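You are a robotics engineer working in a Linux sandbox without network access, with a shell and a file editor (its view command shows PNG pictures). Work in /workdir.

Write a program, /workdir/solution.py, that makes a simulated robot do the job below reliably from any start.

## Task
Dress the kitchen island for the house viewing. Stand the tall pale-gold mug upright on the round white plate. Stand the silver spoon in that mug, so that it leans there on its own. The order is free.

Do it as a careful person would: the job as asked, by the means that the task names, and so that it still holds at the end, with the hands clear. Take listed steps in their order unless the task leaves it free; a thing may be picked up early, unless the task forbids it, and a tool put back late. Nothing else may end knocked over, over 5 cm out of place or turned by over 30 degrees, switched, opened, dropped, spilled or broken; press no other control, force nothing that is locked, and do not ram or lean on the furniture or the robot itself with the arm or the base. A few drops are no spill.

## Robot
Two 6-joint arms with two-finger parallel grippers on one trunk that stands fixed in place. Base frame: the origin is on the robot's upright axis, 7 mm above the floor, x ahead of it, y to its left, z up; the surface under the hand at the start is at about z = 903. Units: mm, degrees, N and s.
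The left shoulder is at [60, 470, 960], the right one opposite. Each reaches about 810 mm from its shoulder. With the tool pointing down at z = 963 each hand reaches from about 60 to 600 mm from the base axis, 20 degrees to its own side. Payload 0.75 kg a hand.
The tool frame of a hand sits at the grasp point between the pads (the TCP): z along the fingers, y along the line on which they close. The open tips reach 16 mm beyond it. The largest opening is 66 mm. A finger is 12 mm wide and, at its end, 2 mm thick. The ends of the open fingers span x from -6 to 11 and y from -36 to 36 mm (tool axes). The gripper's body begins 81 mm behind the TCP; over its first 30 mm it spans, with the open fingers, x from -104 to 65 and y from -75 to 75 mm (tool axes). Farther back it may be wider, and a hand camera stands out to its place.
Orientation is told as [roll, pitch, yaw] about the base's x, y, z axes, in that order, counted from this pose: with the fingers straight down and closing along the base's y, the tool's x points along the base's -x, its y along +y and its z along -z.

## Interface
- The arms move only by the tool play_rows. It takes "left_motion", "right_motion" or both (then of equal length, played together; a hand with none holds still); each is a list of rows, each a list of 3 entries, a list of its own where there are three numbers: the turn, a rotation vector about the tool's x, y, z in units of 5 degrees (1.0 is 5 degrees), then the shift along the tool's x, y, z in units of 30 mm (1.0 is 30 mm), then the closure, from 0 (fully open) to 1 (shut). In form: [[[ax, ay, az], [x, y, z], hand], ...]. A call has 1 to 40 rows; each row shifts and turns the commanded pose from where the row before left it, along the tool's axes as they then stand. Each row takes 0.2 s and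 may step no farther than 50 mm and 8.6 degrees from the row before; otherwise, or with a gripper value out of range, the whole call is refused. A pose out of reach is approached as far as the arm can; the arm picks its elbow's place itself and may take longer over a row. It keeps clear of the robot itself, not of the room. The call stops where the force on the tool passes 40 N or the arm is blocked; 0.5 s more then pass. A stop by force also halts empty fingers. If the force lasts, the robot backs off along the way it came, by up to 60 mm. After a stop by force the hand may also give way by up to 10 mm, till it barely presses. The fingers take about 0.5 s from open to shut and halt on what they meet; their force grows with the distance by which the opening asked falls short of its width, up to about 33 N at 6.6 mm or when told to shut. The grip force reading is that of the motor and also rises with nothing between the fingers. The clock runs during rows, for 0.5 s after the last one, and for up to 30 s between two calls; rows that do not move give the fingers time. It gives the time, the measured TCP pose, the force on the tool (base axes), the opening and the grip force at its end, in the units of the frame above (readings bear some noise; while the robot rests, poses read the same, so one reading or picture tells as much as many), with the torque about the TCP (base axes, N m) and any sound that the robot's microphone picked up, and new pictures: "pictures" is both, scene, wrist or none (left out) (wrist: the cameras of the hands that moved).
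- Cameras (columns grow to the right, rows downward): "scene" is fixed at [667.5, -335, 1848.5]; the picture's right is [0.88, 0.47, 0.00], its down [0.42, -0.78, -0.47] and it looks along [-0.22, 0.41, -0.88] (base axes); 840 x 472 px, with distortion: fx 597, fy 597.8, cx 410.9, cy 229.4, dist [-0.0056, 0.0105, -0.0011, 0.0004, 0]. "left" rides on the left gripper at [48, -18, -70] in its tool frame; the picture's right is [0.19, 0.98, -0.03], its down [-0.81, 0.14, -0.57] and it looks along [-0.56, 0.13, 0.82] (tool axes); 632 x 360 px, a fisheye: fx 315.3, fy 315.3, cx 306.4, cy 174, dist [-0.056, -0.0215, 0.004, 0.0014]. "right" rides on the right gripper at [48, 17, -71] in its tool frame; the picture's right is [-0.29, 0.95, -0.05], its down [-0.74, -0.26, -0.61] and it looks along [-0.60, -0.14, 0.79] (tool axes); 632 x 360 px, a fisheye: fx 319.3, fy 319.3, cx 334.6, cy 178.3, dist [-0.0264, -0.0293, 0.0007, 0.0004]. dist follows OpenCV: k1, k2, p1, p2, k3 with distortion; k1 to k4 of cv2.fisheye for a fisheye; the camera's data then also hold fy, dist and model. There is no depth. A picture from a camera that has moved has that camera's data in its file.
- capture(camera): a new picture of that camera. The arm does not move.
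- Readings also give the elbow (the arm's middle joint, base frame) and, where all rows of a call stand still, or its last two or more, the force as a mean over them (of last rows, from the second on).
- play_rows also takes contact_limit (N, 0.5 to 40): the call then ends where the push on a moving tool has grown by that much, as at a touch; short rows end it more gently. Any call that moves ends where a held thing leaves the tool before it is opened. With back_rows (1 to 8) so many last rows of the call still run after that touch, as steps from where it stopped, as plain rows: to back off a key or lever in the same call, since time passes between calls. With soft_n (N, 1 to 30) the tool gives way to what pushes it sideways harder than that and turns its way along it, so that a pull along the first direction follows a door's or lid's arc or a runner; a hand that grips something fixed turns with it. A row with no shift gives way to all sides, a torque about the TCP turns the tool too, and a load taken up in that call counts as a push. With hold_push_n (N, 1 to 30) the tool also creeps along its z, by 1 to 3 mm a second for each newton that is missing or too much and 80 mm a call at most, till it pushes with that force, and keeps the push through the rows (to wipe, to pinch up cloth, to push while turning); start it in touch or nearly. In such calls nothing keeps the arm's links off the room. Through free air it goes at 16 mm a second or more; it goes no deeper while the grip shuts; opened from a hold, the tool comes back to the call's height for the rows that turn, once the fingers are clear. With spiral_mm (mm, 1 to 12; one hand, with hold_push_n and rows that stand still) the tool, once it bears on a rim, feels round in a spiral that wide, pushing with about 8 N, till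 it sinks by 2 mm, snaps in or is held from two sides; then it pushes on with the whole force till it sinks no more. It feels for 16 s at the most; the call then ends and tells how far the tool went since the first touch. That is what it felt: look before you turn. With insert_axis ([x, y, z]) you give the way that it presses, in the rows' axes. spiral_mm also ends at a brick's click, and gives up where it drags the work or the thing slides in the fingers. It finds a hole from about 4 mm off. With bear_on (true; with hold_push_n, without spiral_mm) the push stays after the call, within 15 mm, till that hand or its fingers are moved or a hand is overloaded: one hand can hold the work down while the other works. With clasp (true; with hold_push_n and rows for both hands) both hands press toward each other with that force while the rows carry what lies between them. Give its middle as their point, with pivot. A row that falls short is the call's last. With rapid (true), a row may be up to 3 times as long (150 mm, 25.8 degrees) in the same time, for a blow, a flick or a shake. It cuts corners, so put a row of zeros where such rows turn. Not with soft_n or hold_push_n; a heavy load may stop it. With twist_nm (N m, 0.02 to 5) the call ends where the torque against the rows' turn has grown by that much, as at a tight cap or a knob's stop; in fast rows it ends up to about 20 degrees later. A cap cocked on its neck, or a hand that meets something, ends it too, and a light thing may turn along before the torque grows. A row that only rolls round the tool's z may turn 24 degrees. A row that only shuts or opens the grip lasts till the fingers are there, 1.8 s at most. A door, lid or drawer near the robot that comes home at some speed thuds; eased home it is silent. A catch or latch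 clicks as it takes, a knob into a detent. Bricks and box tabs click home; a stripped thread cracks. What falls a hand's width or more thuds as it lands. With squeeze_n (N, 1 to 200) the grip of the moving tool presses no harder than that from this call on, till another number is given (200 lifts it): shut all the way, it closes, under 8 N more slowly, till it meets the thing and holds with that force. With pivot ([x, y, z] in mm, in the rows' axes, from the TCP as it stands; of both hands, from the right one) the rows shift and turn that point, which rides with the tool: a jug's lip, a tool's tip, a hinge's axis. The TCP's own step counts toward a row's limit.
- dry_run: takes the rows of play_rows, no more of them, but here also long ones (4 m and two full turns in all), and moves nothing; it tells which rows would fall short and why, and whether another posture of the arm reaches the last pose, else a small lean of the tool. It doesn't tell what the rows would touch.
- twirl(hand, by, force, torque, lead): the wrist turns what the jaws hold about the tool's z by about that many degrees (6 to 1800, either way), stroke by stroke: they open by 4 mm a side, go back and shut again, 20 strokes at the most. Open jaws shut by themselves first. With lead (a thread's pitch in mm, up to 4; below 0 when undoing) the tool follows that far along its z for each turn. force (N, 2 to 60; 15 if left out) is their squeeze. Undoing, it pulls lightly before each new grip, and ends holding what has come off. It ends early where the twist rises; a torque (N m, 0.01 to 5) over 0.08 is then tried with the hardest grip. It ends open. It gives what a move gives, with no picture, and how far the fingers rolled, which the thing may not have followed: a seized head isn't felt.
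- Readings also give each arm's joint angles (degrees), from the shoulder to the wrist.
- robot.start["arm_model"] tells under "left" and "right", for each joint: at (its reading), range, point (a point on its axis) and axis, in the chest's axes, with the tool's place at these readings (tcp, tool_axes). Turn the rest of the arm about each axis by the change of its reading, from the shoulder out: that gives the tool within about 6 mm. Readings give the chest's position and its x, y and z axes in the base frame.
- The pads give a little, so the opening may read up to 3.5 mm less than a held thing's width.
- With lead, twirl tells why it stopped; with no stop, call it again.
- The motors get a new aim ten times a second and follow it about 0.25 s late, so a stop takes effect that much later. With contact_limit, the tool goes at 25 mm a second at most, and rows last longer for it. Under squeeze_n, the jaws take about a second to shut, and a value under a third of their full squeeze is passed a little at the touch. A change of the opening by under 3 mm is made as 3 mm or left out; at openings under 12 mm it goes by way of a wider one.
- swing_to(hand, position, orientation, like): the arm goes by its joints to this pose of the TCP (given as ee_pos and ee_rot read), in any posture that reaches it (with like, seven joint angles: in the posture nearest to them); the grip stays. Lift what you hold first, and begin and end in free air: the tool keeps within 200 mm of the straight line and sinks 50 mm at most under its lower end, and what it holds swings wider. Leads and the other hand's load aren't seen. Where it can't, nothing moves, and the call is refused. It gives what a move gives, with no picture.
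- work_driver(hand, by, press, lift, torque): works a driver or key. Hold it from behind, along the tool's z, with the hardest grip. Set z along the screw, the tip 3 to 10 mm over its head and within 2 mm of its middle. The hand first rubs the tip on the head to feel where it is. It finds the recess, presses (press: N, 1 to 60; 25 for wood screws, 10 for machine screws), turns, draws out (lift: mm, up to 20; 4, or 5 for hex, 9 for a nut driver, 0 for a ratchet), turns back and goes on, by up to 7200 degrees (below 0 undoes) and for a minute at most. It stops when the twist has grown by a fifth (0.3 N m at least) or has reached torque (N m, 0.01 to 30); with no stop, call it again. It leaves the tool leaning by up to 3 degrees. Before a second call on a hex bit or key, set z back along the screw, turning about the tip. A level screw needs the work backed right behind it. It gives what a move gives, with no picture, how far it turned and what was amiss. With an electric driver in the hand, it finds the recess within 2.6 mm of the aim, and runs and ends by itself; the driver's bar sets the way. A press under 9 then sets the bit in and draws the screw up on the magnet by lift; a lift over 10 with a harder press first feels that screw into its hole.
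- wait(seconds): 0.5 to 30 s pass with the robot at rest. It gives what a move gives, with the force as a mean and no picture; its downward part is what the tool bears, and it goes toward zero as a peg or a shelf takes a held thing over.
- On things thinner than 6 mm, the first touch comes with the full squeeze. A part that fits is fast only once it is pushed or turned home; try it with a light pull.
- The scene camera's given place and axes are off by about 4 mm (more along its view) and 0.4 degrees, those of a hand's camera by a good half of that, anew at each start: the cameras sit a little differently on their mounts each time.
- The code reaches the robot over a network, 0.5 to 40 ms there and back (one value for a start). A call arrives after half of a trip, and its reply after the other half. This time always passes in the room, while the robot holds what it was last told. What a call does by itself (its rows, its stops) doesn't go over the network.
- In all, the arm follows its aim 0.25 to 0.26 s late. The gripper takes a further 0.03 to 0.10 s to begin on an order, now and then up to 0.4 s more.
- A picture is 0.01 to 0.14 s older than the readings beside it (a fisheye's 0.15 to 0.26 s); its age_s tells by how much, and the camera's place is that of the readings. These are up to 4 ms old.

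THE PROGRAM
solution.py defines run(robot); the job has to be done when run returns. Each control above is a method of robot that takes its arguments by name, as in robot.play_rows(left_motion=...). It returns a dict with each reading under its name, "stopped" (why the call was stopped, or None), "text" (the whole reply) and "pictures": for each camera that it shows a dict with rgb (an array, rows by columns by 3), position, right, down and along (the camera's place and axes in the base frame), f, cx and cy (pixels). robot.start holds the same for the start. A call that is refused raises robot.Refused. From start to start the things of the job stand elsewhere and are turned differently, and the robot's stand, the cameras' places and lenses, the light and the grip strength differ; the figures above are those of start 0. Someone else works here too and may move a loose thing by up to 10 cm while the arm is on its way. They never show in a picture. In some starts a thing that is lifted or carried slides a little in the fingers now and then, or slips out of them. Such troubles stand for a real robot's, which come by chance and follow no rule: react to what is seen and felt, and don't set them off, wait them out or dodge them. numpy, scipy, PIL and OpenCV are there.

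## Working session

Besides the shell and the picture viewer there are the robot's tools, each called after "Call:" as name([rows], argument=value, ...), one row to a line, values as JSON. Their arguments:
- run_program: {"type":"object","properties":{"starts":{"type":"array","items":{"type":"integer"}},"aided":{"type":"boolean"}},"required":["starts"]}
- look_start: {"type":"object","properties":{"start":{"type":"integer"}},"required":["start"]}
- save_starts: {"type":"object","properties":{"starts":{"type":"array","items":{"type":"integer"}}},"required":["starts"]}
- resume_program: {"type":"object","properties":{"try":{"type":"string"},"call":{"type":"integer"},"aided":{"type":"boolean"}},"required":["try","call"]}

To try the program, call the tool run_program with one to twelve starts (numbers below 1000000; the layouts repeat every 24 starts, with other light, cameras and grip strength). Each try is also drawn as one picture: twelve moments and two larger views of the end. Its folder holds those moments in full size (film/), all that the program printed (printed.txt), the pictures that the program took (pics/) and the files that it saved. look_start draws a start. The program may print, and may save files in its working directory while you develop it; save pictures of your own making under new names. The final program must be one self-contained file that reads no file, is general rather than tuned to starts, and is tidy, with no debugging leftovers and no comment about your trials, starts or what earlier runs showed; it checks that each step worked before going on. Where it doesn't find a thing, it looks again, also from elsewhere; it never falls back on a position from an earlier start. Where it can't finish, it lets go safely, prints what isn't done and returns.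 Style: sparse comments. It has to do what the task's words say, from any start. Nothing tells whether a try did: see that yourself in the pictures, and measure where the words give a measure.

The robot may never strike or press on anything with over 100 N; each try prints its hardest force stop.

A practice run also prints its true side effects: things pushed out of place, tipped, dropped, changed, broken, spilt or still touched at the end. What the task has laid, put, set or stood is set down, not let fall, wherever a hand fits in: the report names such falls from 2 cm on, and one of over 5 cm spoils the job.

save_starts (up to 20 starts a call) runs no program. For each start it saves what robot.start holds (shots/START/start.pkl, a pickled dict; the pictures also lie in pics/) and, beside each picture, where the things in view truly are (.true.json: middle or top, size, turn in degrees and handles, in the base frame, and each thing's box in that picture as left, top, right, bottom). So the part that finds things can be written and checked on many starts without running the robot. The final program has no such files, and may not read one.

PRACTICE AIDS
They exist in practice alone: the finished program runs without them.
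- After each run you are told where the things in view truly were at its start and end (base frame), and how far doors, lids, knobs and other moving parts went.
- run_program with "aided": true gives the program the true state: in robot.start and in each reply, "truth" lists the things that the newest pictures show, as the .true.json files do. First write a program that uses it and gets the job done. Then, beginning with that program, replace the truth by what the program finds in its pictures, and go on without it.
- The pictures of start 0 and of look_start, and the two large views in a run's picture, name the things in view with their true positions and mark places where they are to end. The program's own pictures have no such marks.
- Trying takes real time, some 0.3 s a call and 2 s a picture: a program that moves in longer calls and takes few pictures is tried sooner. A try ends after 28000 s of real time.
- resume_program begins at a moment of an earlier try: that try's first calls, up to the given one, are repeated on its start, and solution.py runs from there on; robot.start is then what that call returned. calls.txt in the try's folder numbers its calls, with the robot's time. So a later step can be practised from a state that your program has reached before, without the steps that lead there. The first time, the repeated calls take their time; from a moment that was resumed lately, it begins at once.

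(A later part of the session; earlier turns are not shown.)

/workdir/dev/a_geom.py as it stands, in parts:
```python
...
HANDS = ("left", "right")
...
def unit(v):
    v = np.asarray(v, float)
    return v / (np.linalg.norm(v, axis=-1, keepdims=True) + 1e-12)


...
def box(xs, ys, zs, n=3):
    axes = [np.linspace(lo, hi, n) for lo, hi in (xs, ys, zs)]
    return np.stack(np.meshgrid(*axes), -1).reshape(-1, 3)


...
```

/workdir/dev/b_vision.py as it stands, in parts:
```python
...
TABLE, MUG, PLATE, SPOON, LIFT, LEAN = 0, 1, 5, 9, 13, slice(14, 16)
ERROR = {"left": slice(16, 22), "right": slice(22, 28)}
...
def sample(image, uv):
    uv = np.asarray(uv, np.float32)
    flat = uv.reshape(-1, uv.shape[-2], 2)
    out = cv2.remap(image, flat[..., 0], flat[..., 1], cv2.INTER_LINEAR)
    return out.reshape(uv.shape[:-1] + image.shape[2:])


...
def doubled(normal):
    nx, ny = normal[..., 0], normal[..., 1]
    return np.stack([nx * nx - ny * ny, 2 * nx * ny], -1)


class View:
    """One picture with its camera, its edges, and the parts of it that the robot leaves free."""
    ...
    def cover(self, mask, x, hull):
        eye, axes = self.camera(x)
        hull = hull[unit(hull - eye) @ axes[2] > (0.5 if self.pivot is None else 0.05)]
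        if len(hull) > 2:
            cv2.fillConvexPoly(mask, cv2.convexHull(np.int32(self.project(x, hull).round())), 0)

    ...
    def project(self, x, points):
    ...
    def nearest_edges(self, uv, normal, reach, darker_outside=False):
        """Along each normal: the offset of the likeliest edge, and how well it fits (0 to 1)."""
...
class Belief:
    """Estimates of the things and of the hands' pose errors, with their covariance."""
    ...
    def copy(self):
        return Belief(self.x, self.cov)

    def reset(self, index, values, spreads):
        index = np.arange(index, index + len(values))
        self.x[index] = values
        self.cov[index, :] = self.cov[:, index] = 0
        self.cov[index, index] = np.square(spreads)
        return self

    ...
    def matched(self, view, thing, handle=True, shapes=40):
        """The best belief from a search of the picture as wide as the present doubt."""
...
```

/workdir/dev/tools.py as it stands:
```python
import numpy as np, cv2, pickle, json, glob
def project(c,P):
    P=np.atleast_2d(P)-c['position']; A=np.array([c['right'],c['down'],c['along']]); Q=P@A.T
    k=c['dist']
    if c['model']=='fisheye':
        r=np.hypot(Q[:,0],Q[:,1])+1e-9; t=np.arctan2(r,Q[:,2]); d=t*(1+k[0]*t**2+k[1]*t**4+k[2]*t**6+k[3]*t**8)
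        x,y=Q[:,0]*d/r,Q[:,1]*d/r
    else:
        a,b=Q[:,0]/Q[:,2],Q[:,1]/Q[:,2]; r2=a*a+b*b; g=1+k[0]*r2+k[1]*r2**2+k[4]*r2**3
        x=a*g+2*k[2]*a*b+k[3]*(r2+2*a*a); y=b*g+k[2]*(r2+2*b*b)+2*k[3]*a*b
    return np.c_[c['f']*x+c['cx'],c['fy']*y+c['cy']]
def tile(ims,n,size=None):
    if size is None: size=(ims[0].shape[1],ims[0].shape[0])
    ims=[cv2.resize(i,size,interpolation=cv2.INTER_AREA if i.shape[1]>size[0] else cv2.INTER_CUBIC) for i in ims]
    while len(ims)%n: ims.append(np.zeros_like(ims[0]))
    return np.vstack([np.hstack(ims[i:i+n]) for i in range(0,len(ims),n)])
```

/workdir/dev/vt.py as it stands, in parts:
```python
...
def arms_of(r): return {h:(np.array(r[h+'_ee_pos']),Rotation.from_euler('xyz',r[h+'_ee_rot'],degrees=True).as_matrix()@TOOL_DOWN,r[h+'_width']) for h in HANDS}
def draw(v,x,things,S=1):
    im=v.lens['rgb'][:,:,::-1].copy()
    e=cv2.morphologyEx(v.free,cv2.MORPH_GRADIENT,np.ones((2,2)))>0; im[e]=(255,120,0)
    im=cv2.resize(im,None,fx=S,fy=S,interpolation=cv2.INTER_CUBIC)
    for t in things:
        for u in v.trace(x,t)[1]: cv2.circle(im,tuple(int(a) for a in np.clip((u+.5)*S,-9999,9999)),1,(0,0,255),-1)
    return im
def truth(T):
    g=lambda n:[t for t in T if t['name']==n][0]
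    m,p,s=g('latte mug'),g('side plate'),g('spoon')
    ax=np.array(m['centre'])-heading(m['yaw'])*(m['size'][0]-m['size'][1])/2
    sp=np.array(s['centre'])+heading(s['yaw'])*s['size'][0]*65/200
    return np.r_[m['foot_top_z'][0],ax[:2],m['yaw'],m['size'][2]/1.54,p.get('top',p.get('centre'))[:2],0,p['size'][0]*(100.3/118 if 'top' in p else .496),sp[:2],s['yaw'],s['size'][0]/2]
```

View /workdir/start0/pics/000_scene.png

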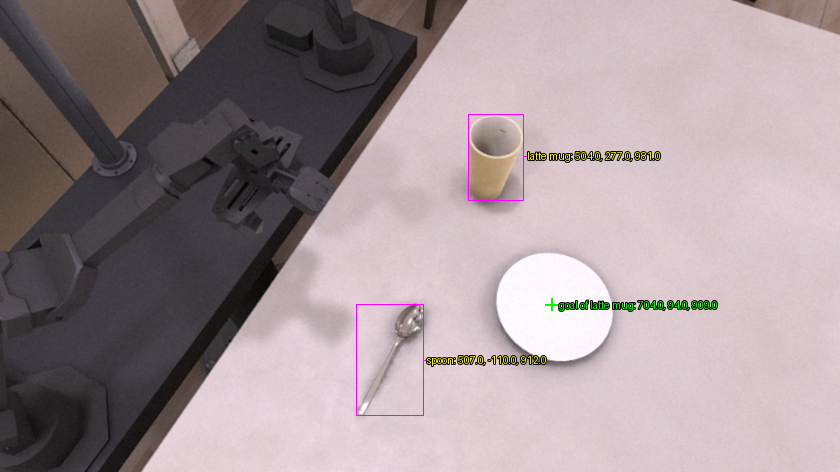

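```bash
cd /workdir && cat > dev/t2.py <<'EOF'
from vt import *
run=sys.argv[1]; hand=sys.argv[2]; th={'mug':MUG,'spoon':SPOON}[sys.argv[3]]
L=pickle.load(open(f'runs/{run}/log.pkl','rb'))
T0=L[0][1]['truth']; T0=T0['things'] if isinstance(T0,dict) else T0
ims=[]
for tag,r in L:
    if hand not in (r.get('pictures') or {}) or tag=='start': continue
    T=r['truth']; T=T['things'] if isinstance(T,dict) else T
    t=truth(T+T0)
    b=Belief().reset(0,t,[1, 1,1,2,1, 1,1,1,1, 1,1,1,1])
    t0=time.time()
    v=View(hand,r['pictures'][hand],arms_of(r),b.x)
    c=b.matched(v,th)
    print(tag,round(c.score,2),c.x[ERROR[hand]],(c.x-b.x)[th:th+4],np.sqrt(np.diag(c.cov))[ERROR[hand]],round(time.time()-t0,2))
    ims.append(draw(v,c.x,(th,)))
cv2.imwrite('/tmp/o.png',tile(ims[:int(sys.argv[4]) if len(sys.argv)>4 else 9],3))
EOF
OMP_NUM_THREADS=1 python3 dev/t2.py 009_start19 left mug 12
```

```text
near 0.28 [ 5.   5.2  0.6  0.7 -0.4  1. ] [-0.1 -0.1  0.1  0. ] [3.7 1.9 2.9 2.3 2.9 2.7] 0.37
at 0.31 [-7.8  2.9 -6.4  2.1 -1.1 -0.5] [ 0.1 -0.  -0.4 -0.1] [3.3 1.6 2.5 2.3 2.7 2.9] 0.42
shut 0.18 [ 6.5  3.5 -7.   2.1 -0.7  0.4] [-0.1 -0.1  0.2  0.1] [3.8 1.6 2.  2.2 2.9 3. ] 0.42
lift 0.09 [  0.7   6.5 -16.4   1.2   0.2   0.2] [-0.  -0.1 -0.2  0.1] [3.6 1.6 2.7 2.7 3.  3. ] 0.44
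near 0.28 [ 4.6  4.8  0.3  0.5 -0.2  0.4] [-0.1 -0.1  0.4  0. ] [3.5 2.2 2.9 2.3 2.9 2.6] 0.29
at 0.28 [ 2.5  4.2 -2.5  0.4 -0.4  1. ] [-0.  -0.1 -0.2  0. ] [2.8 1.5 2.2 1.9 2.8 2.9] 0.36
shut 0.16 [ 4.9  3.4 -3.3  0.4  0.1  0.6] [-0.1 -0.1  0.1  0.1] [3.7 1.4 2.4 2.4 3.  3. ] 0.37
lift 0.08 [ -0.1   5.8 -14.1   0.9   0.7   0.4] [ 0.  -0.1 -0.1  0.1] [3.7 1.7 3.1 2.7 3.  3. ] 0.4
near 0.27 [ 5.2  5.4  0.4  0.5 -0.3  0.6] [-0.1 -0.1  0.3  0. ] [3.5 2.1 2.9 2.3 2.9 2.7] 0.29
near 0.29 [ 4.1  4.8  1.   0.7 -0.4  0.5] [-0.1 -0.1  0.3  0. ] [3.4 2.1 2.8 2.2 2.9 2.7] 0.28
at 0.3 [ 4.2  4.   0.   1.  -0.1  0.8] [-0.1 -0.1  0.   0. ] [3.  1.4 2.2 1.9 2.6 2.4] 0.37
shut 0.19 [ 6.8  3.4 -3.2  1.3 -0.4  0.4] [-0.1 -0.1  0.4  0.1] [3.4 1.4 2.4 2.2 2.7 2.7] 0.38
lift 0.17 [ 3.9  5.7 -8.3  0.3  0.1  0.2] [-0.1 -0.1  0.3  0.1] [3.6 1.5 2.7 2.2 3.  2.9] 0.39
near 0.35 [ 2.1  6.3 -3.2  1.1  0.8  0.9] [-0.  -0.1 -0.1  0. ] [3.6 2.1 3.  1.9 2.7 2.8] 0.27
near 0.32 [ 1.5  6.1 -3.9  1.7  0.6  1. ] [-0.  -0.1 -0.2  0. ] [3.9 1.8 3.  2.1 2.8 2.8] 0.27
near 0.31 [ 2.2  6.9 -3.9  1.6  0.6  0.9] [-0.  -0.1 -0.1  0. ] [3.9 1.9 3.  2.1 2.8 2.8] 0.28
at 0.19 [-15.   -2.5  12.    2.1   2.1  -1.1] [ 0.2  0.  -0.5 -0.6] [4.5 4.  3.4 1.8 2.2 2.5] 0.23
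shut 0.18 [ 0.4 -3.4  0.1 -0.2  0.3 -0.7] [-0.   0.1  0.1  0. ] [5.3 3.8 4.7 2.7 2.5 2.7] 0.23
lift 0.21 [ 5.3 10.9  4.   0.8 -5.5  1.7] [-0.1 -0.2  0.3 -0.1] [4.1 3.1 2.5 1.  1.5 2.4] 0.26
```

View /tmp/o.png

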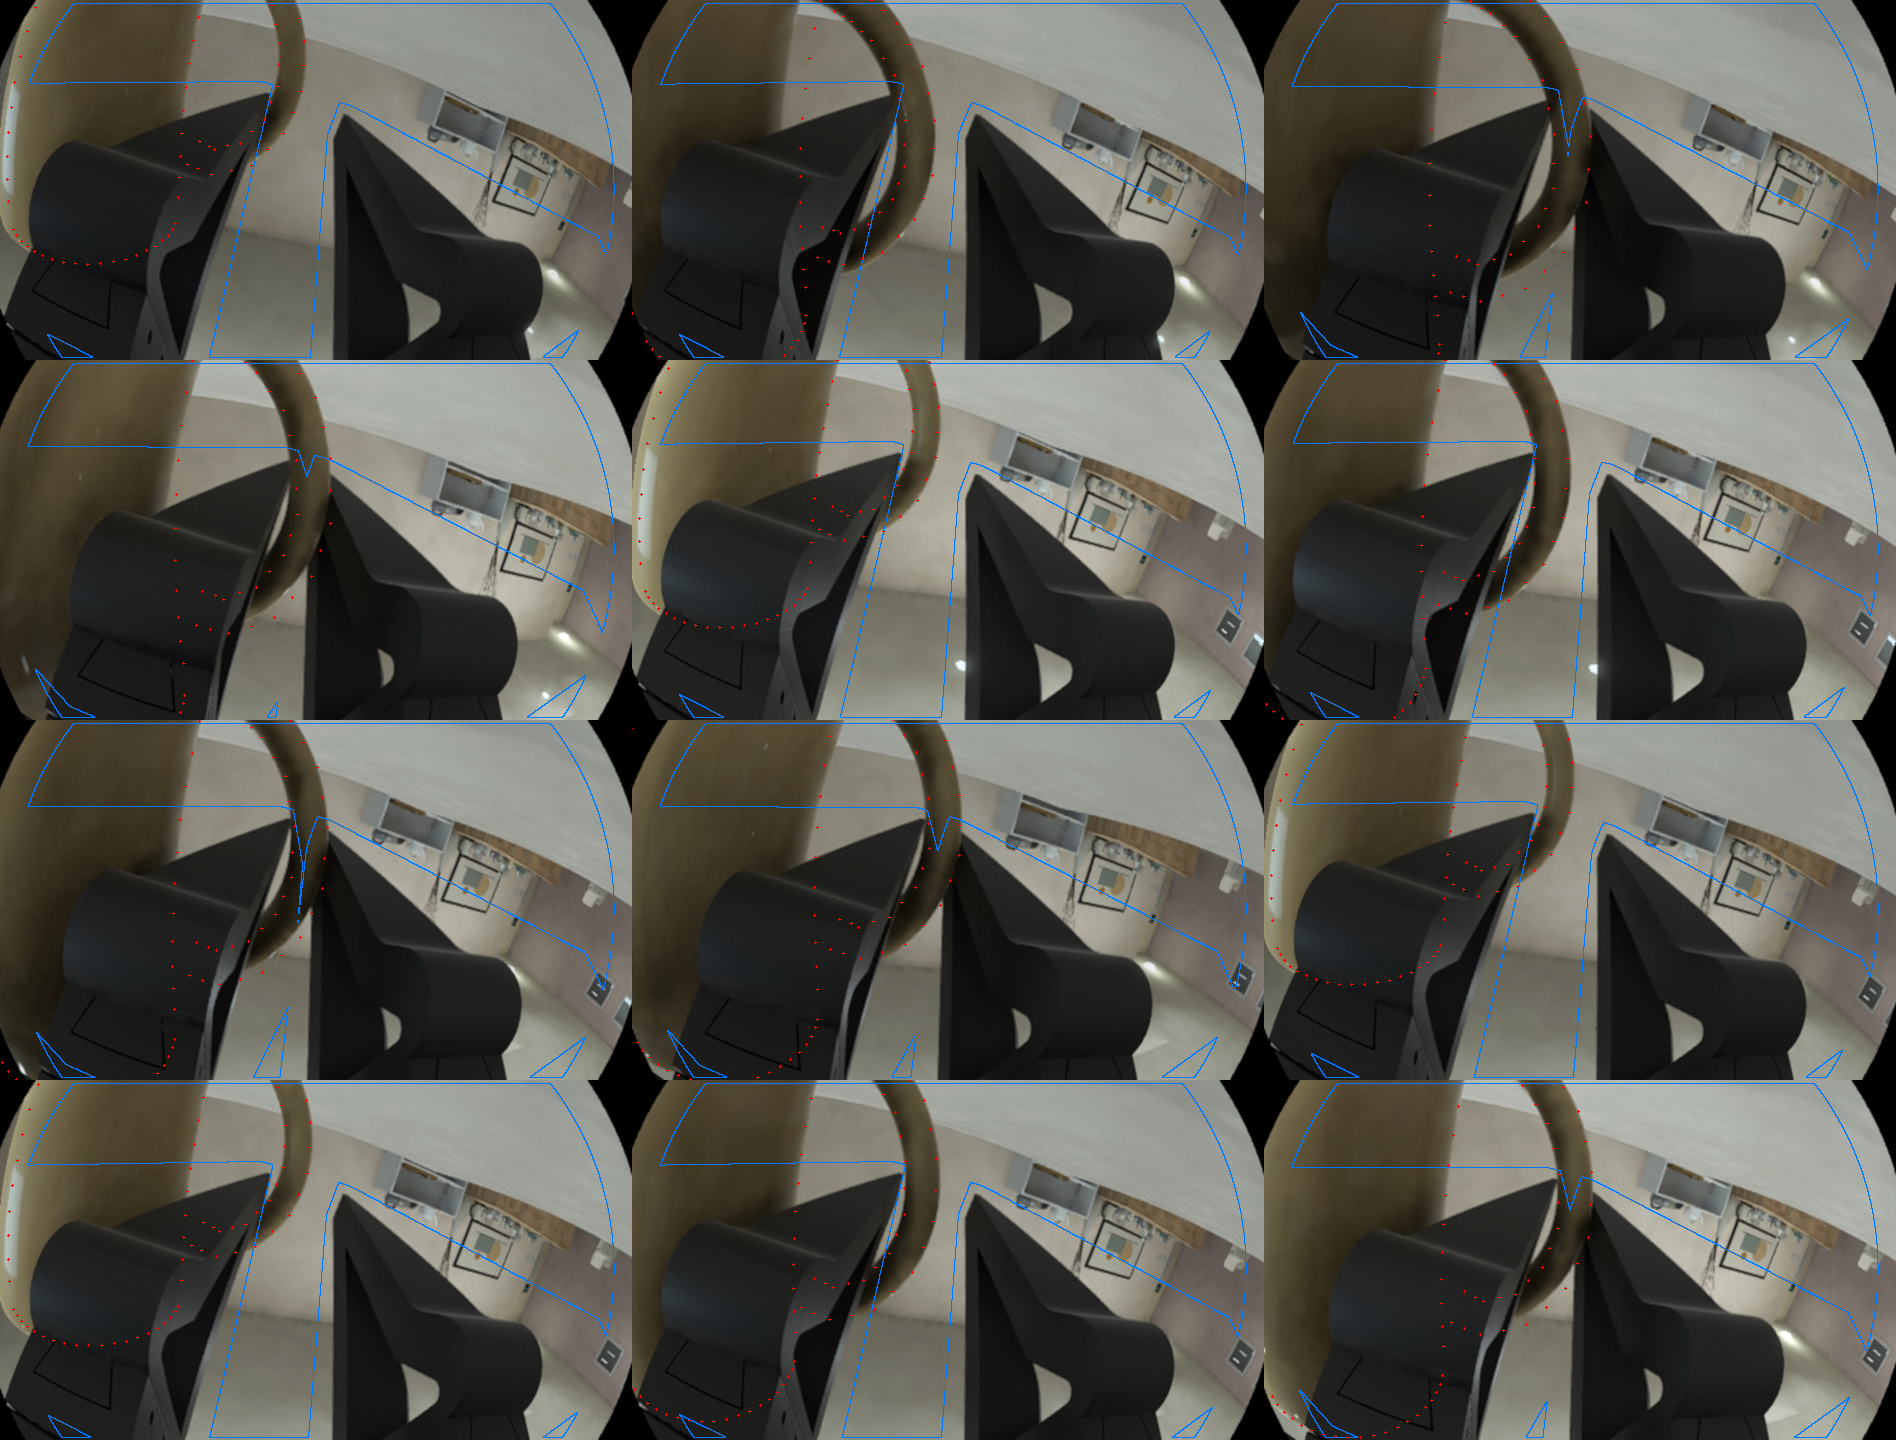

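```bash
cd /workdir && cat > dev/t3.py <<'EOF'
from vt import *
import glob
from scipy.optimize import minimize
data=[]
for f in sorted(glob.glob('runs/010*/log.pkl'))+['runs/003_start3/log.pkl','runs/004_start19/log.pkl']:
    L=pickle.load(open(f,'rb')); seen=set()
    for tag,r in L:
        for h in HANDS:
            if h in (r.get('pictures') or {}):
                k=(h,int(r[h+'_width']/6))
                if k in seen: continue
                seen.add(k); data.append((h,r))
print(len(data),[(h,r[h+'_width']) for h,r in data])
b=Belief()
def hulls(P,opening):
    a=np.radians(np.arange(0,360,45))
    blade=np.vstack([box((P[0],P[1]),(P[2],P[3]),(P[4],P[4]),2),box((P[5],P[6]),(P[2],P[7]),(-40,-40),2),box((P[8],P[9]),(P[2],P[10]),(-62,-62),3)])
    ring=np.vstack([np.c_[a*0+xx,P[13]+P[15]*np.cos(a),P[14]+P[15]*np.sin(a)] for xx in (P[11],P[12])])
    base=box((P[16],P[17]),(0,P[18]),(-66,P[19]),3)
    out=[h+[0,opening/2,0] for h in (blade,ring,base)]
    return out+[h*[1,-1,1] for h in out]
V=[]
for h,r in data:
    v=View(h,r['pictures'][h],arms_of(r),b.x); L=v.lab[...,0]
    yy,xx=np.indices(L.shape); ok=np.hypot(xx-v.lens['cx'],yy-v.lens['cy'])<.9*v.lens['f']
    thr=cv2.threshold(np.uint8(L[ok]*2.5),0,1,cv2.THRESH_OTSU)[0]/2.5
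    V.append((v,arms_of(r)[h],(L<thr)[::2,::2],ok[::2,::2]))
def mask(P,v,arm):
    m=np.ones(v.free.shape,np.uint8)
    for hh in hulls(P,arm[2]): v.cover(m,b.x,arm[0]+hh@arm[1].T)
    return m
def cost(P):
    c=0
    for v,arm,dark,ok in V:
        m=mask(P,v,arm)[::2,::2]==0
        c+=((m&~dark&ok).sum()*1.5-(m&dark&ok).sum())
    return c/len(V)
P=np.array([-2,8,0,2,16,-13,22,14,-18,28,16,-13,22,18,-33,9,-18,25,45,-48.]); c=cost(P)
for st in (4,2,1,1,.5):
    for it in range(2):
      for i in range(len(P)):
        for s in (-st,st):
            Q=P.copy();Q[i]+=s;d=cost(Q)
            if d<c-.3: P,c=Q,d;break
    print(c,P)
ims=[]
for v,arm,dark,ok in V[:12]:
    v.free=np.float32(mask(P,v,arm)); ims.append(draw(v,b.x,()))
cv2.imwrite('/tmp/o.png',tile(ims,3,(506,288)))
EOF
OMP_NUM_THREADS=1 python3 dev/t3.py
```

```text
24 [('left', 66.0), ('right', 66.0), ('right', 40.0), ('right', 12.1), ('left', 65.9), ('right', 65.9), ('right', 40.0), ('right', 10.9), ('right', 0.0), ('left', 65.9), ('right', 65.9), ('right', 40.0), ('right', 10.9), ('left', 65.9), ('right', 65.9), ('right', 40.1), ('right', 12.0), ('left', 66.0), ('right', 66.0), ('left', 66.0), ('right', 66.0), ('left', 14.0), ('left', 11.4), ('left', 65.8)]
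-11167.104166666666 [ -2.   8.   4.   2.  16. -21.  22.  18. -10.  20.  20.  -9.  18.  14. -37.   9. -10.  21.  37. -40.]
-11268.125 [ -2.   8.   4.   2.  16. -21.  22.  18. -14.  18.  20.  -9.  18.  16. -37.   9.  -6.  21.  33. -40.]
-11325.208333333334 [ -1.   7.   5.   1.  16. -21.  22.  19. -15.  17.  20.  -9.  17.  17. -36.   9.  -4.  21.  33. -40.]
-11328.083333333334 [ -1.   7.   5.   1.  16. -21.  22.  19. -15.  17.  20.  -9.  17.  17. -36.   9.  -3.  21.  33. -40.]
-11355.4375 [ -1.5   7.    5.5   1.   15.5 -22.   21.5  20.  -16.   16.5  20.   -9.   17.   17.  -36.    9.   -3.   21.   33.  -40. ]
```

View /tmp/o.png

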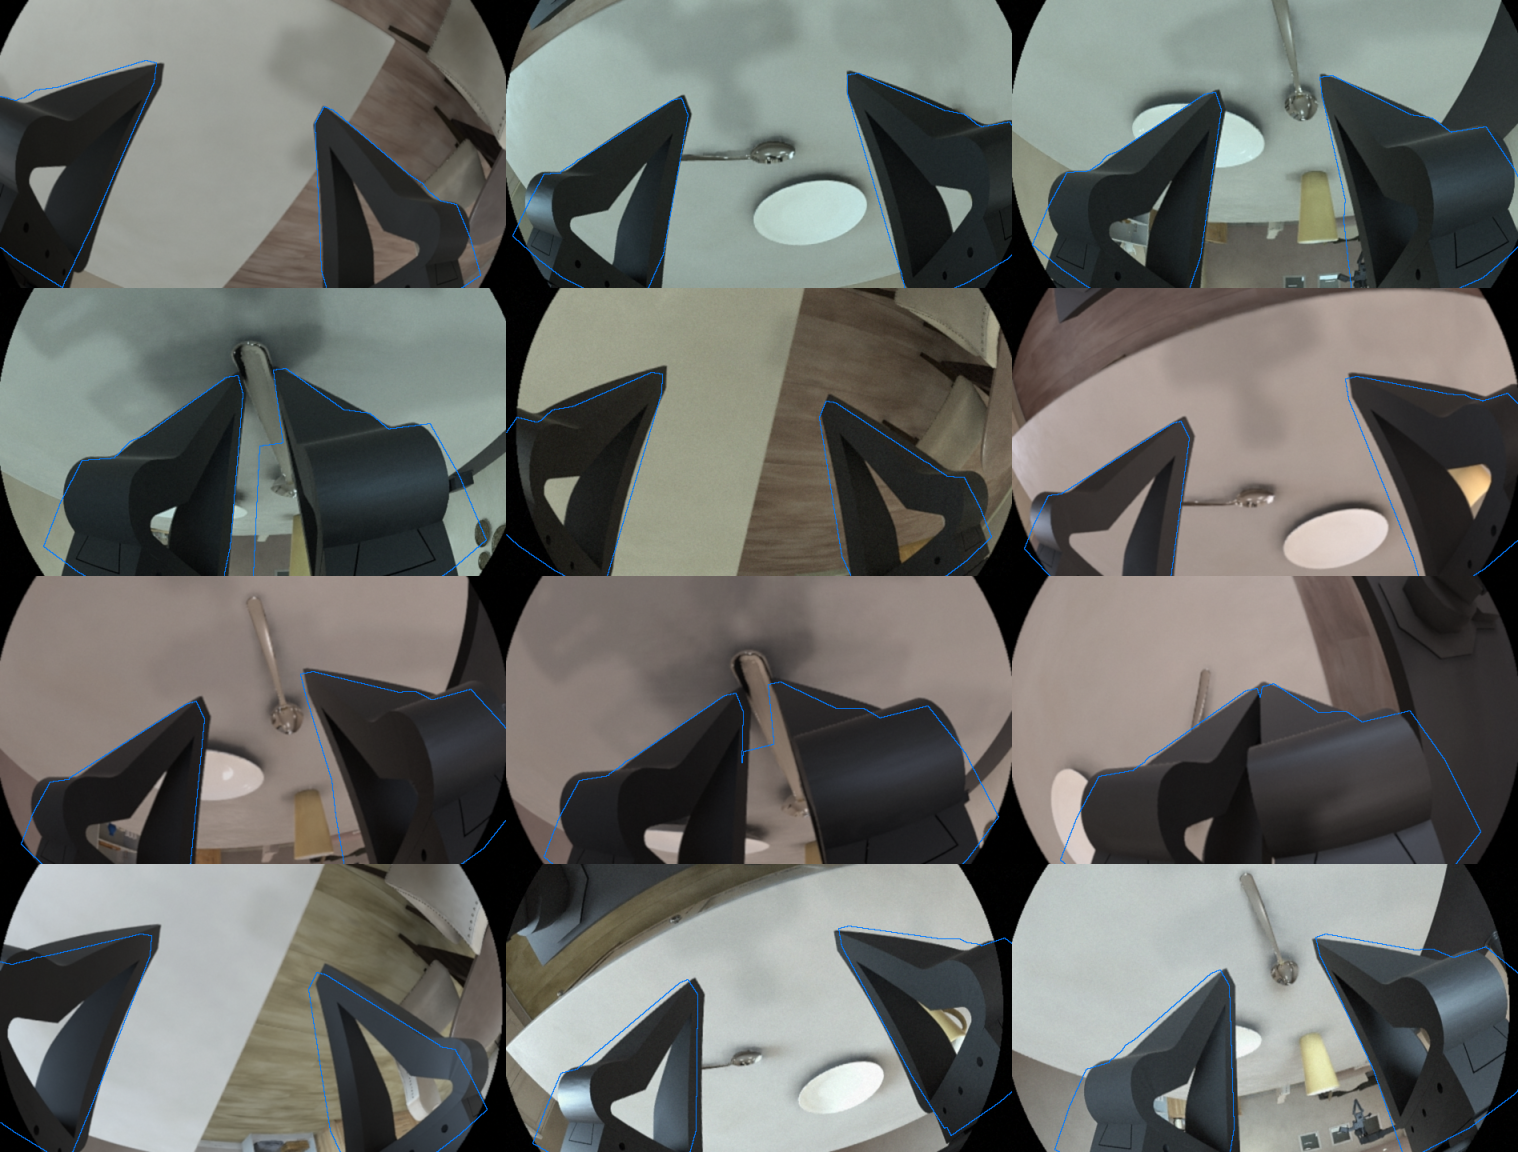

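```bash
cd /workdir && cat > dev/t4.py <<'EOF'
from vt import *
from scipy.optimize import least_squares
x=Belief().x
D=[]
for s in range(80):
    st=pickle.load(open(f'shots/{s}/start.pkl','rb'))
    for h in HANDS: D.append((View(h,st['pictures'][h],{},x),arms_of(st)[h]))
def blade(P): return np.linspace(box((P[0],P[1]),(P[2],P[3]),(15,15),2)[::2],box((P[4],P[5]),(P[6],P[7]),(-20,-20),2)[::2],15,axis=1)
def lines(P,v,arm,idx=None):
    p,R,o=arm; out=[]; I=[]
    for k,side in enumerate((1,-1)):
        e=(blade(P)+[0,o/2,0])*[1,side,1]; u=v.project(x,p+e@R.T); d=(u[:,-1]-u[:,0]).mean(0)
        i=np.argsort(u[:,-1]@[-d[1],d[0]])[[0,-1]] if idx is None else idx[k]; I.append(i); out.append(e[i])
    return np.vstack(out),I
P=np.array([-1.5,7,0,2,-14,17,2,13.5])
G=box((-8,8),(-8,8),(-8,8),17)
def nrm(uv): return unit(np.gradient(uv,axis=-2))[...,::-1]*[-1,1]
for it in range(4):
    obs=[];S=[];Q=[]
    for v,arm in D:
        p,R,o=arm; L,I=lines(P,v,arm)
        uv=v.project(x,p+(L-G[:,None,None])@R.T)
        sc=(sample(v.field,uv)*doubled(nrm(uv))).sum(-1).mean((1,2)); k=sc.argmax(); u=uv[k].reshape(-1,2); n=nrm(uv[k]).reshape(-1,2)
        off,fit=v.nearest_edges(u,n,4 if it<2 else 2); obs.append((u+off[:,None]*n,n,fit,I)); S.append(G[k]);Q.append(sc[k])
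    S=np.array(S)
    def res1(P,s,i):
        v,(p,R,o)=D[i]; u,n,fit,I=obs[i]; L,_=lines(P,v,D[i][1],I)
        return np.r_[((v.project(x,p+(L-s)@R.T).reshape(-1,2)-u)*n).sum(1)*fit,s/2.3]
    for g in range(3):
        H=np.eye(8)*.5;b=np.zeros(8);keep=[]
        for i in range(len(D)):
            r=res1(P,S[i],i); w=1/np.sqrt(1+(r/1.)**2); w[-3:]=1
            A=np.array([res1(P+e*.01,S[i],i)-r for e in np.eye(8)]).T/.01*w[:,None]; B=np.array([res1(P,S[i]+e*.01,i)-r for e in np.eye(3)]).T/.01*w[:,None]; r=r*w
            Bi=np.linalg.pinv(B); A2=A-B@Bi@A; H+=A2.T@A2; b-=A2.T@r; keep.append((A,Bi,r))
        dP=np.linalg.solve(H,b); P=P+dP
        for i,(A,Bi,r) in enumerate(keep): S[i]-=Bi@(r+A@dP)
    print(P,'rms',np.mean([k[2][:-3].std() for k in keep]).round(2),'score',np.percentile(Q,[0,5,50])*100,'S',S[::2].mean(0),S[1::2].mean(0),S.std(0),abs(S).max(0))
EOF
OMP_NUM_THREADS=1 python3 dev/t4.py
```

```text
[  2.5   9.   -2.   -0.9 -10.   16.3   1.3  14. ] rms 0.18 score [58.  69.1 77.9] S [-0.1 -0.2  0.3] [ 0.1 -0.9 -0.2] [1.9 1.4 2.1] [4.3 4.3 5.4]
[ 3.1  9.6 -2.4 -1.9 -9.1 16.7  0.8 13. ] rms 0.26 score [70.7 74.7 81.6] S [-0.1 -0.1  0.3] [ 0.1 -1.  -0.3] [1.8 1.5 2. ] [4.3 4.3 5.3]
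[ 3.6  9.7 -2.7 -2.4 -8.7 16.8  0.5 12.6] rms 0.21 score [67.7 74.8 80.5] S [-0.1 -0.   0.3] [ 0.1 -1.1 -0.3] [1.8 1.5 2. ] [4.3 4.4 5.3]
[ 3.8  9.8 -2.8 -2.6 -8.5 16.9  0.4 12.4] rms 0.21 score [64.5 72.8 78.7] S [-0.1  0.   0.3] [ 0.1 -1.1 -0.3] [1.8 1.5 2. ] [4.3 4.4 5.3]
```

```bash
cd /workdir && sed -i 's/H=np.eye(8)\*.5;b=np.zeros(8)/W=np.array([300,30,300,100,1,1,1,1.]);H=np.diag(W);b=W*(np.array([-1.5,7,0,2,-14,17,2,13.5])-P)/' dev/t4.py && OMP_NUM_THREADS=1 python3 dev/t4.py
```

```text
[ -1.6   7.9  -0.2   2.1 -14.   15.1   3.2  17.1] rms 0.18 score [58.  69.1 77.9] S [-0.3 -0.8 -0.2] [-0.2 -0.3 -0.7] [2.  1.4 2.2] [4.5 4.1 6.1]
[ -1.6   8.   -0.2   2.1 -14.   15.1   3.1  17. ] rms 0.2 score [79.2 82.9 89.9] S [-0.3 -0.8 -0.2] [-0.1 -0.3 -0.7] [2.  1.4 2.2] [4.4 4.1 6. ]
[ -1.6   8.   -0.2   2.1 -14.   15.1   3.1  17. ] rms 0.19 score [79.8 83.1 90. ] S [-0.3 -0.8 -0.2] [-0.1 -0.3 -0.7] [1.9 1.4 2.2] [4.4 4.  6. ]
[ -1.6   8.   -0.2   2.1 -14.   15.1   3.1  17. ] rms 0.19 score [79.7 83.2 90. ] S [-0.3 -0.8 -0.2] [-0.1 -0.3 -0.7] [2.  1.4 2.2] [4.4 4.  6. ]
```

```bash
cd /workdir && cat > /tmp/q.py <<'EOF'
import sys; sys.path.insert(0,'dev')
from vt import *
st=pickle.load(open('shots/0/start.pkl','rb'))
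print(st.keys()); print(st['arm_model']['right']); print({k:v for k,v in st['pictures']['left'].items() if k!='rgb'})
for s in range(24):
    st=pickle.load(open(f'shots/{s}/start.pkl','rb')); t=truth(json.load(open(f'shots/{s}/pics/000_scene.true.json'))['things'])
    print(s,np.int_(t),np.int_(st['left_ee_pos']),np.int_(st['right_ee_pos']),[np.int_(pickle.load(open(f'shots/{k}/start.pkl','rb'))['pictures']['scene']['position']).tolist() for k in (s,s+24,s+48)])
EOF
python3 /tmp/q.py; cat runs/010_start19/calls.txt | head -20; python3 -c "
import pickle
L=pickle.load(open('/workdir/runs/010_start19/log.pkl','rb'))
print(L[-1][1]['truth']); print(L[-1][1]['text'])"
```

```text
dict_keys(['stopped', 'text', 'time_s', 'left_ee_pos', 'left_ee_rot', 'left_wrist_force', 'left_wrist_torque', 'left_width', 'left_finger_force', 'left_joint angles', 'left_elbow', 'right_ee_pos', 'right_ee_rot', 'right_wrist_force', 'right_wrist_torque', 'right_width', 'right_finger_force', 'right_joint angles', 'right_elbow', 'chest position', 'chest axes', 'pictures', 'arm_model'])
{'at': [61.68, 30.25, 0.0, 37.41, 0.03, 113.19, 61.63], 'range': [[-175.0, 175.0], [-104.0, 70.0], [0.0, 0.0], [2.0, 178.0], [-175.0, 175.0], [-105.0, 126.0], [-175.0, 175.0]], 'point': [[60.0, -470.0, -48.0], [60.0, -470.0, 0.0], [60.0, -470.0, 0.0], [156.1, -291.7, 229.2], [243.9, -128.8, 305.2], [287.8, -47.4, 343.2], [287.0, -48.7, 238.4]], 'axis': [[0.0, 0.0, 1.0], [-0.8803, 0.4744, 0.0], [0.0, 0.0, 0.0], [-0.8803, 0.4744, 0.0], [0.4388, 0.8142, 0.3801], [-0.8804, 0.4742, 0.0005], [-0.0075, -0.0128, -0.9999]], 'slides': [False, False, False, False, False, False, False], 'tcp': [286.3, -50.0, 143.4], 'tool_axes': [[-1.0, -0.0002, 0.0067], [-0.0003, 0.9999, -0.0128], [-0.0067, -0.0128, -0.9999]]}
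{'position': array([ 211.7,  754.2, 1172.7]), 'right': array([-0.2,  1. ,  0. ]), 'down': array([0.8, 0.1, 0.6]), 'along': array([ 0.5,  0.1, -0.8]), 'f': 315.3, 'cx': 306.4, 'cy': 174.0, 'fy': 315.3, 'dist': array([-0.1, -0. ,  0. ,  0. ]), 'model': 'fisheye', 'age_s': 0.193}
0 [903 504 258  91 102 704  94   0  94 505 -45  91  99] [ 258  770 1101] [ 286  -49 1103] [[667, -335, 1848], [553, 612, 1636], [644, 452, 1823]]
1 [ 904  509  188   92   92  678   77    0   96  518 -122   92   89] [ 291  753 1095] [ 280  -74 1106] [[855, 137, 2007], [816, -335, 1830], [650, 294, 2067]]
2 [ 908  550  -18   90   94  709 -213    0  100  552 -327   90   91] [ 381  645 1095] [ 334 -251 1110] [[731, 48, 2100], [890, -28, 2052], [1021, -451, 1770]]
3 [ 910  468  104   89  100  543  -58    0   91  465 -201   89   97] [ 337  709 1101] [ 271 -101 1111] [[1055, 106, 1864], [494, 502, 1580], [495, 130, 2095]]
4 [916 497 253  97  94 706 101   0 103 531 -53  97  92] [ 320  269 1118] [ 300 -469 1157] [[1022, 397, 1734], [840, 504, 1654], [1076, 21, 1858]]
5 [ 914  552  146   85   91  697  -96    0   98  527 -164   85   89] [ 257  654 1139] [ 262 -123 1116] [[458, -622, 2190], [59, -393, 1765], [168, -314, 1887]]
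6 [909 500 243  91  93 651  78   0  94 508 -66  91  91] [ 266  766 1108] [ 287  -38 1110] [[597, -324, 1857], [1199, -285, 2046], [441, -465, 1749]]
7 [ 907  490  181   93  103  660   70    0  106  509 -122   93  100] [ 293  751 1095] [ 273  -97 1133] [[257, -367, 1847], [471, 138, 2193], [262, -515, 2181]]
8 [ 910  486   77   91   91  681  -72    0  102  493 -234   91   88] [ 347  695 1101] [ 258 -133 1112] [[571, -548, 1807], [954, -229, 1899], [668, 158, 2087]]
9 [ 909  502  157   90  101  670  -54    0  107  499 -147   90   98] [ 318  729 1099] [ 262 -124 1111] [[830, 228, 2032], [542, 506, 1649], [47, -266, 1840]]
10 [ 913  555  131   85   90  691  -79    0  103  528 -179   85   88] [ 330  716 1102] [ 256 -134 1142] [[615, -727, 2107], [594, -604, 1730], [239, -472, 1811]]
11 [ 905  553  144   84   94  687 -128    0  107  519 -162   84   92] [ 330  715 1095] [ 269 -107 1107] [[209, 414, 2014], [839, 206, 2019], [528, -552, 1774]]
12 [ 911  514  155   88   90  598   -5    0  105  505 -155   88   88] [ 313  734 1100] [ 268 -111 1112] [[501, 432, 2051], [1029, -219, 1778], [804, 195, 2017]]
13 [912 483 644  95 100 690 448   0 106 512 340  95  97] [ 143  718 1111] [ 299 -470 1157] [[900, 948, 1758], [400, 1034, 1722], [907, 919, 1786]]
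14 [ 909  493  154   89   98  643  -38    0   96  489 -151   89   96] [ 316  731 1099] [ 268 -110 1110] [[699, 21, 2033], [691, -615, 2122], [928, -68, 1699]]
15 [ 919  578  161   86   94  618    3    0  102  556 -147   86   91] [ 244  665 1115] [ 280  -76 1120] [[1053, 343, 1843], [1016, -156, 1815], [699, -338, 1883]]
16 [ 918  549  163   84  100  618   -4    0   97  514 -139   84   97] [ 244  666 1114] [ 282  -68 1119] [[1054, 183, 1858], [820, 128, 1996], [479, -414, 1877]]
17 [ 916  513   59   94   98  704 -116    0   92  531 -247   94   95] [ 277  628 1111] [ 260 -127 1118] [[918, -366, 1870], [410, -509, 1878], [507, 190, 2101]]
18 [ 905  526   41   86   90  678 -226    0   92  505 -269   86   88] [ 370  662 1094] [ 277 -220 1145] [[628, 108, 2093], [778, 131, 2067], [940, -422, 1839]]
19 [ 911  500  127   88  100  657 -130    0  103  490 -177   88   97] [ 337  708 1102] [ 314 -163 1112] [[295, -364, 1898], [455, -2, 2067], [181, -361, 1862]]
20 [ 918  495   68   91   98  679  -88    0   96  500 -238   91   95] [ 273  633 1113] [ 303 -184 1120] [[130, -387, 1881], [1072, 294, 1898], [905, -419, 1837]]
21 [ 904  480   48   92   96  662 -141    0  102  491 -259   92   93] [ 363  675 1094] [ 299 -189 1106] [[404, -586, 1798], [267, -513, 1839], [763, -569, 1759]]
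22 [905 526 232  94  95 535  78   0 103 550 -75  94  92] [ 272  767 1094] [ 287  -44 1106] [[841, -268, 1804], [700, 195, 2001], [940, 328, 1606]]
23 [ 906  540  150   96   95  578   -5    0  107  576 -156   96   92] [ 314  732 1094] [ 264 -120 1139] [[1055, 136, 1879], [961, 390, 1892], [910, -281, 1832]]
1 3.5 s play_rows
2 5.1 s play_rows
3 6.6 s play_rows
4 9.5 s play_rows
5 11.2 s play_rows
6 13.6 s play_rows
7 17.3 s play_rows
8 20.2 s play_rows
9 22.4 s play_rows
[{'name': 'latte mug', 'centre': [501.0, 146.0, 988.0], 'size': [124.0, 86.0, 154.0], 'yaw': 88.0, 'tilt': 0, 'foot_top_z': [911.0, 1065.0], 'handles': [[504.0, 203.0, 1005.0]]}, {'name': 'side plate', 'top': [657.0, -130.0, 917.0], 'size': [122.0, 122.0], 'yaw': -21.0}, {'name': 'spoon', 'centre': [347.0, -293.0, 1012.0], 'size': [195.0, 41.0, 18.0], 'yaw': 100.0, 'tilt': 84, 'foot_top_z': [914.0, 1111.0], 'handles': [[348.0, -297.0, 1039.0]]}, {'name': 'side plate', 'centre': [657.0, -130.0, 921.0], 'size': [210.0, 207.0, 21.0], 'yaw': -21.0, 'tilt': 0, 'foot_top_z': [911.0, 931.0]}]
time_s: 22.4
left_ee_pos: [337.2, 708.9, 1102.9]
left_ee_rot: [-1.4, 1.7, 0.0]
left_wrist_force: [2.8, 2.4, 3.9]
left_wrist_torque: [-0.15, 0.2, 0.01]
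left_width: 66.0
left_finger_force: 0.1
left_joint angles: [-40.7, 3.4, 0.0, 77.7, -0.1, 101.1, -40.8]
left_elbow: [119.1, 520.1, 1256.0]
right_ee_pos: [353.4, -295.2, 1104.2]
right_ee_rot: [2.2, 41.1, 91.7]
right_wrist_force: [3.3, 2.9, -6.0]
right_wrist_torque: [0.31, -0.2, 0.18]
right_width: 12.0
right_finger_force: 21.9
right_joint angles: [45.9, 13.3, 0.0, 73.5, -31.5, 121.8, -55.0]
right_elbow: [149.0, -379.0, 1238.0]
right joints allow a turn about the tool's z of: [230.0, -120.0]
chest position: [-0.0, -0.2, 960.2]
chest axes: [[1.0, 0.0, 0.0], [0.0, 1.0, 0.0], [0.0, 0.0, 1.0]]
```

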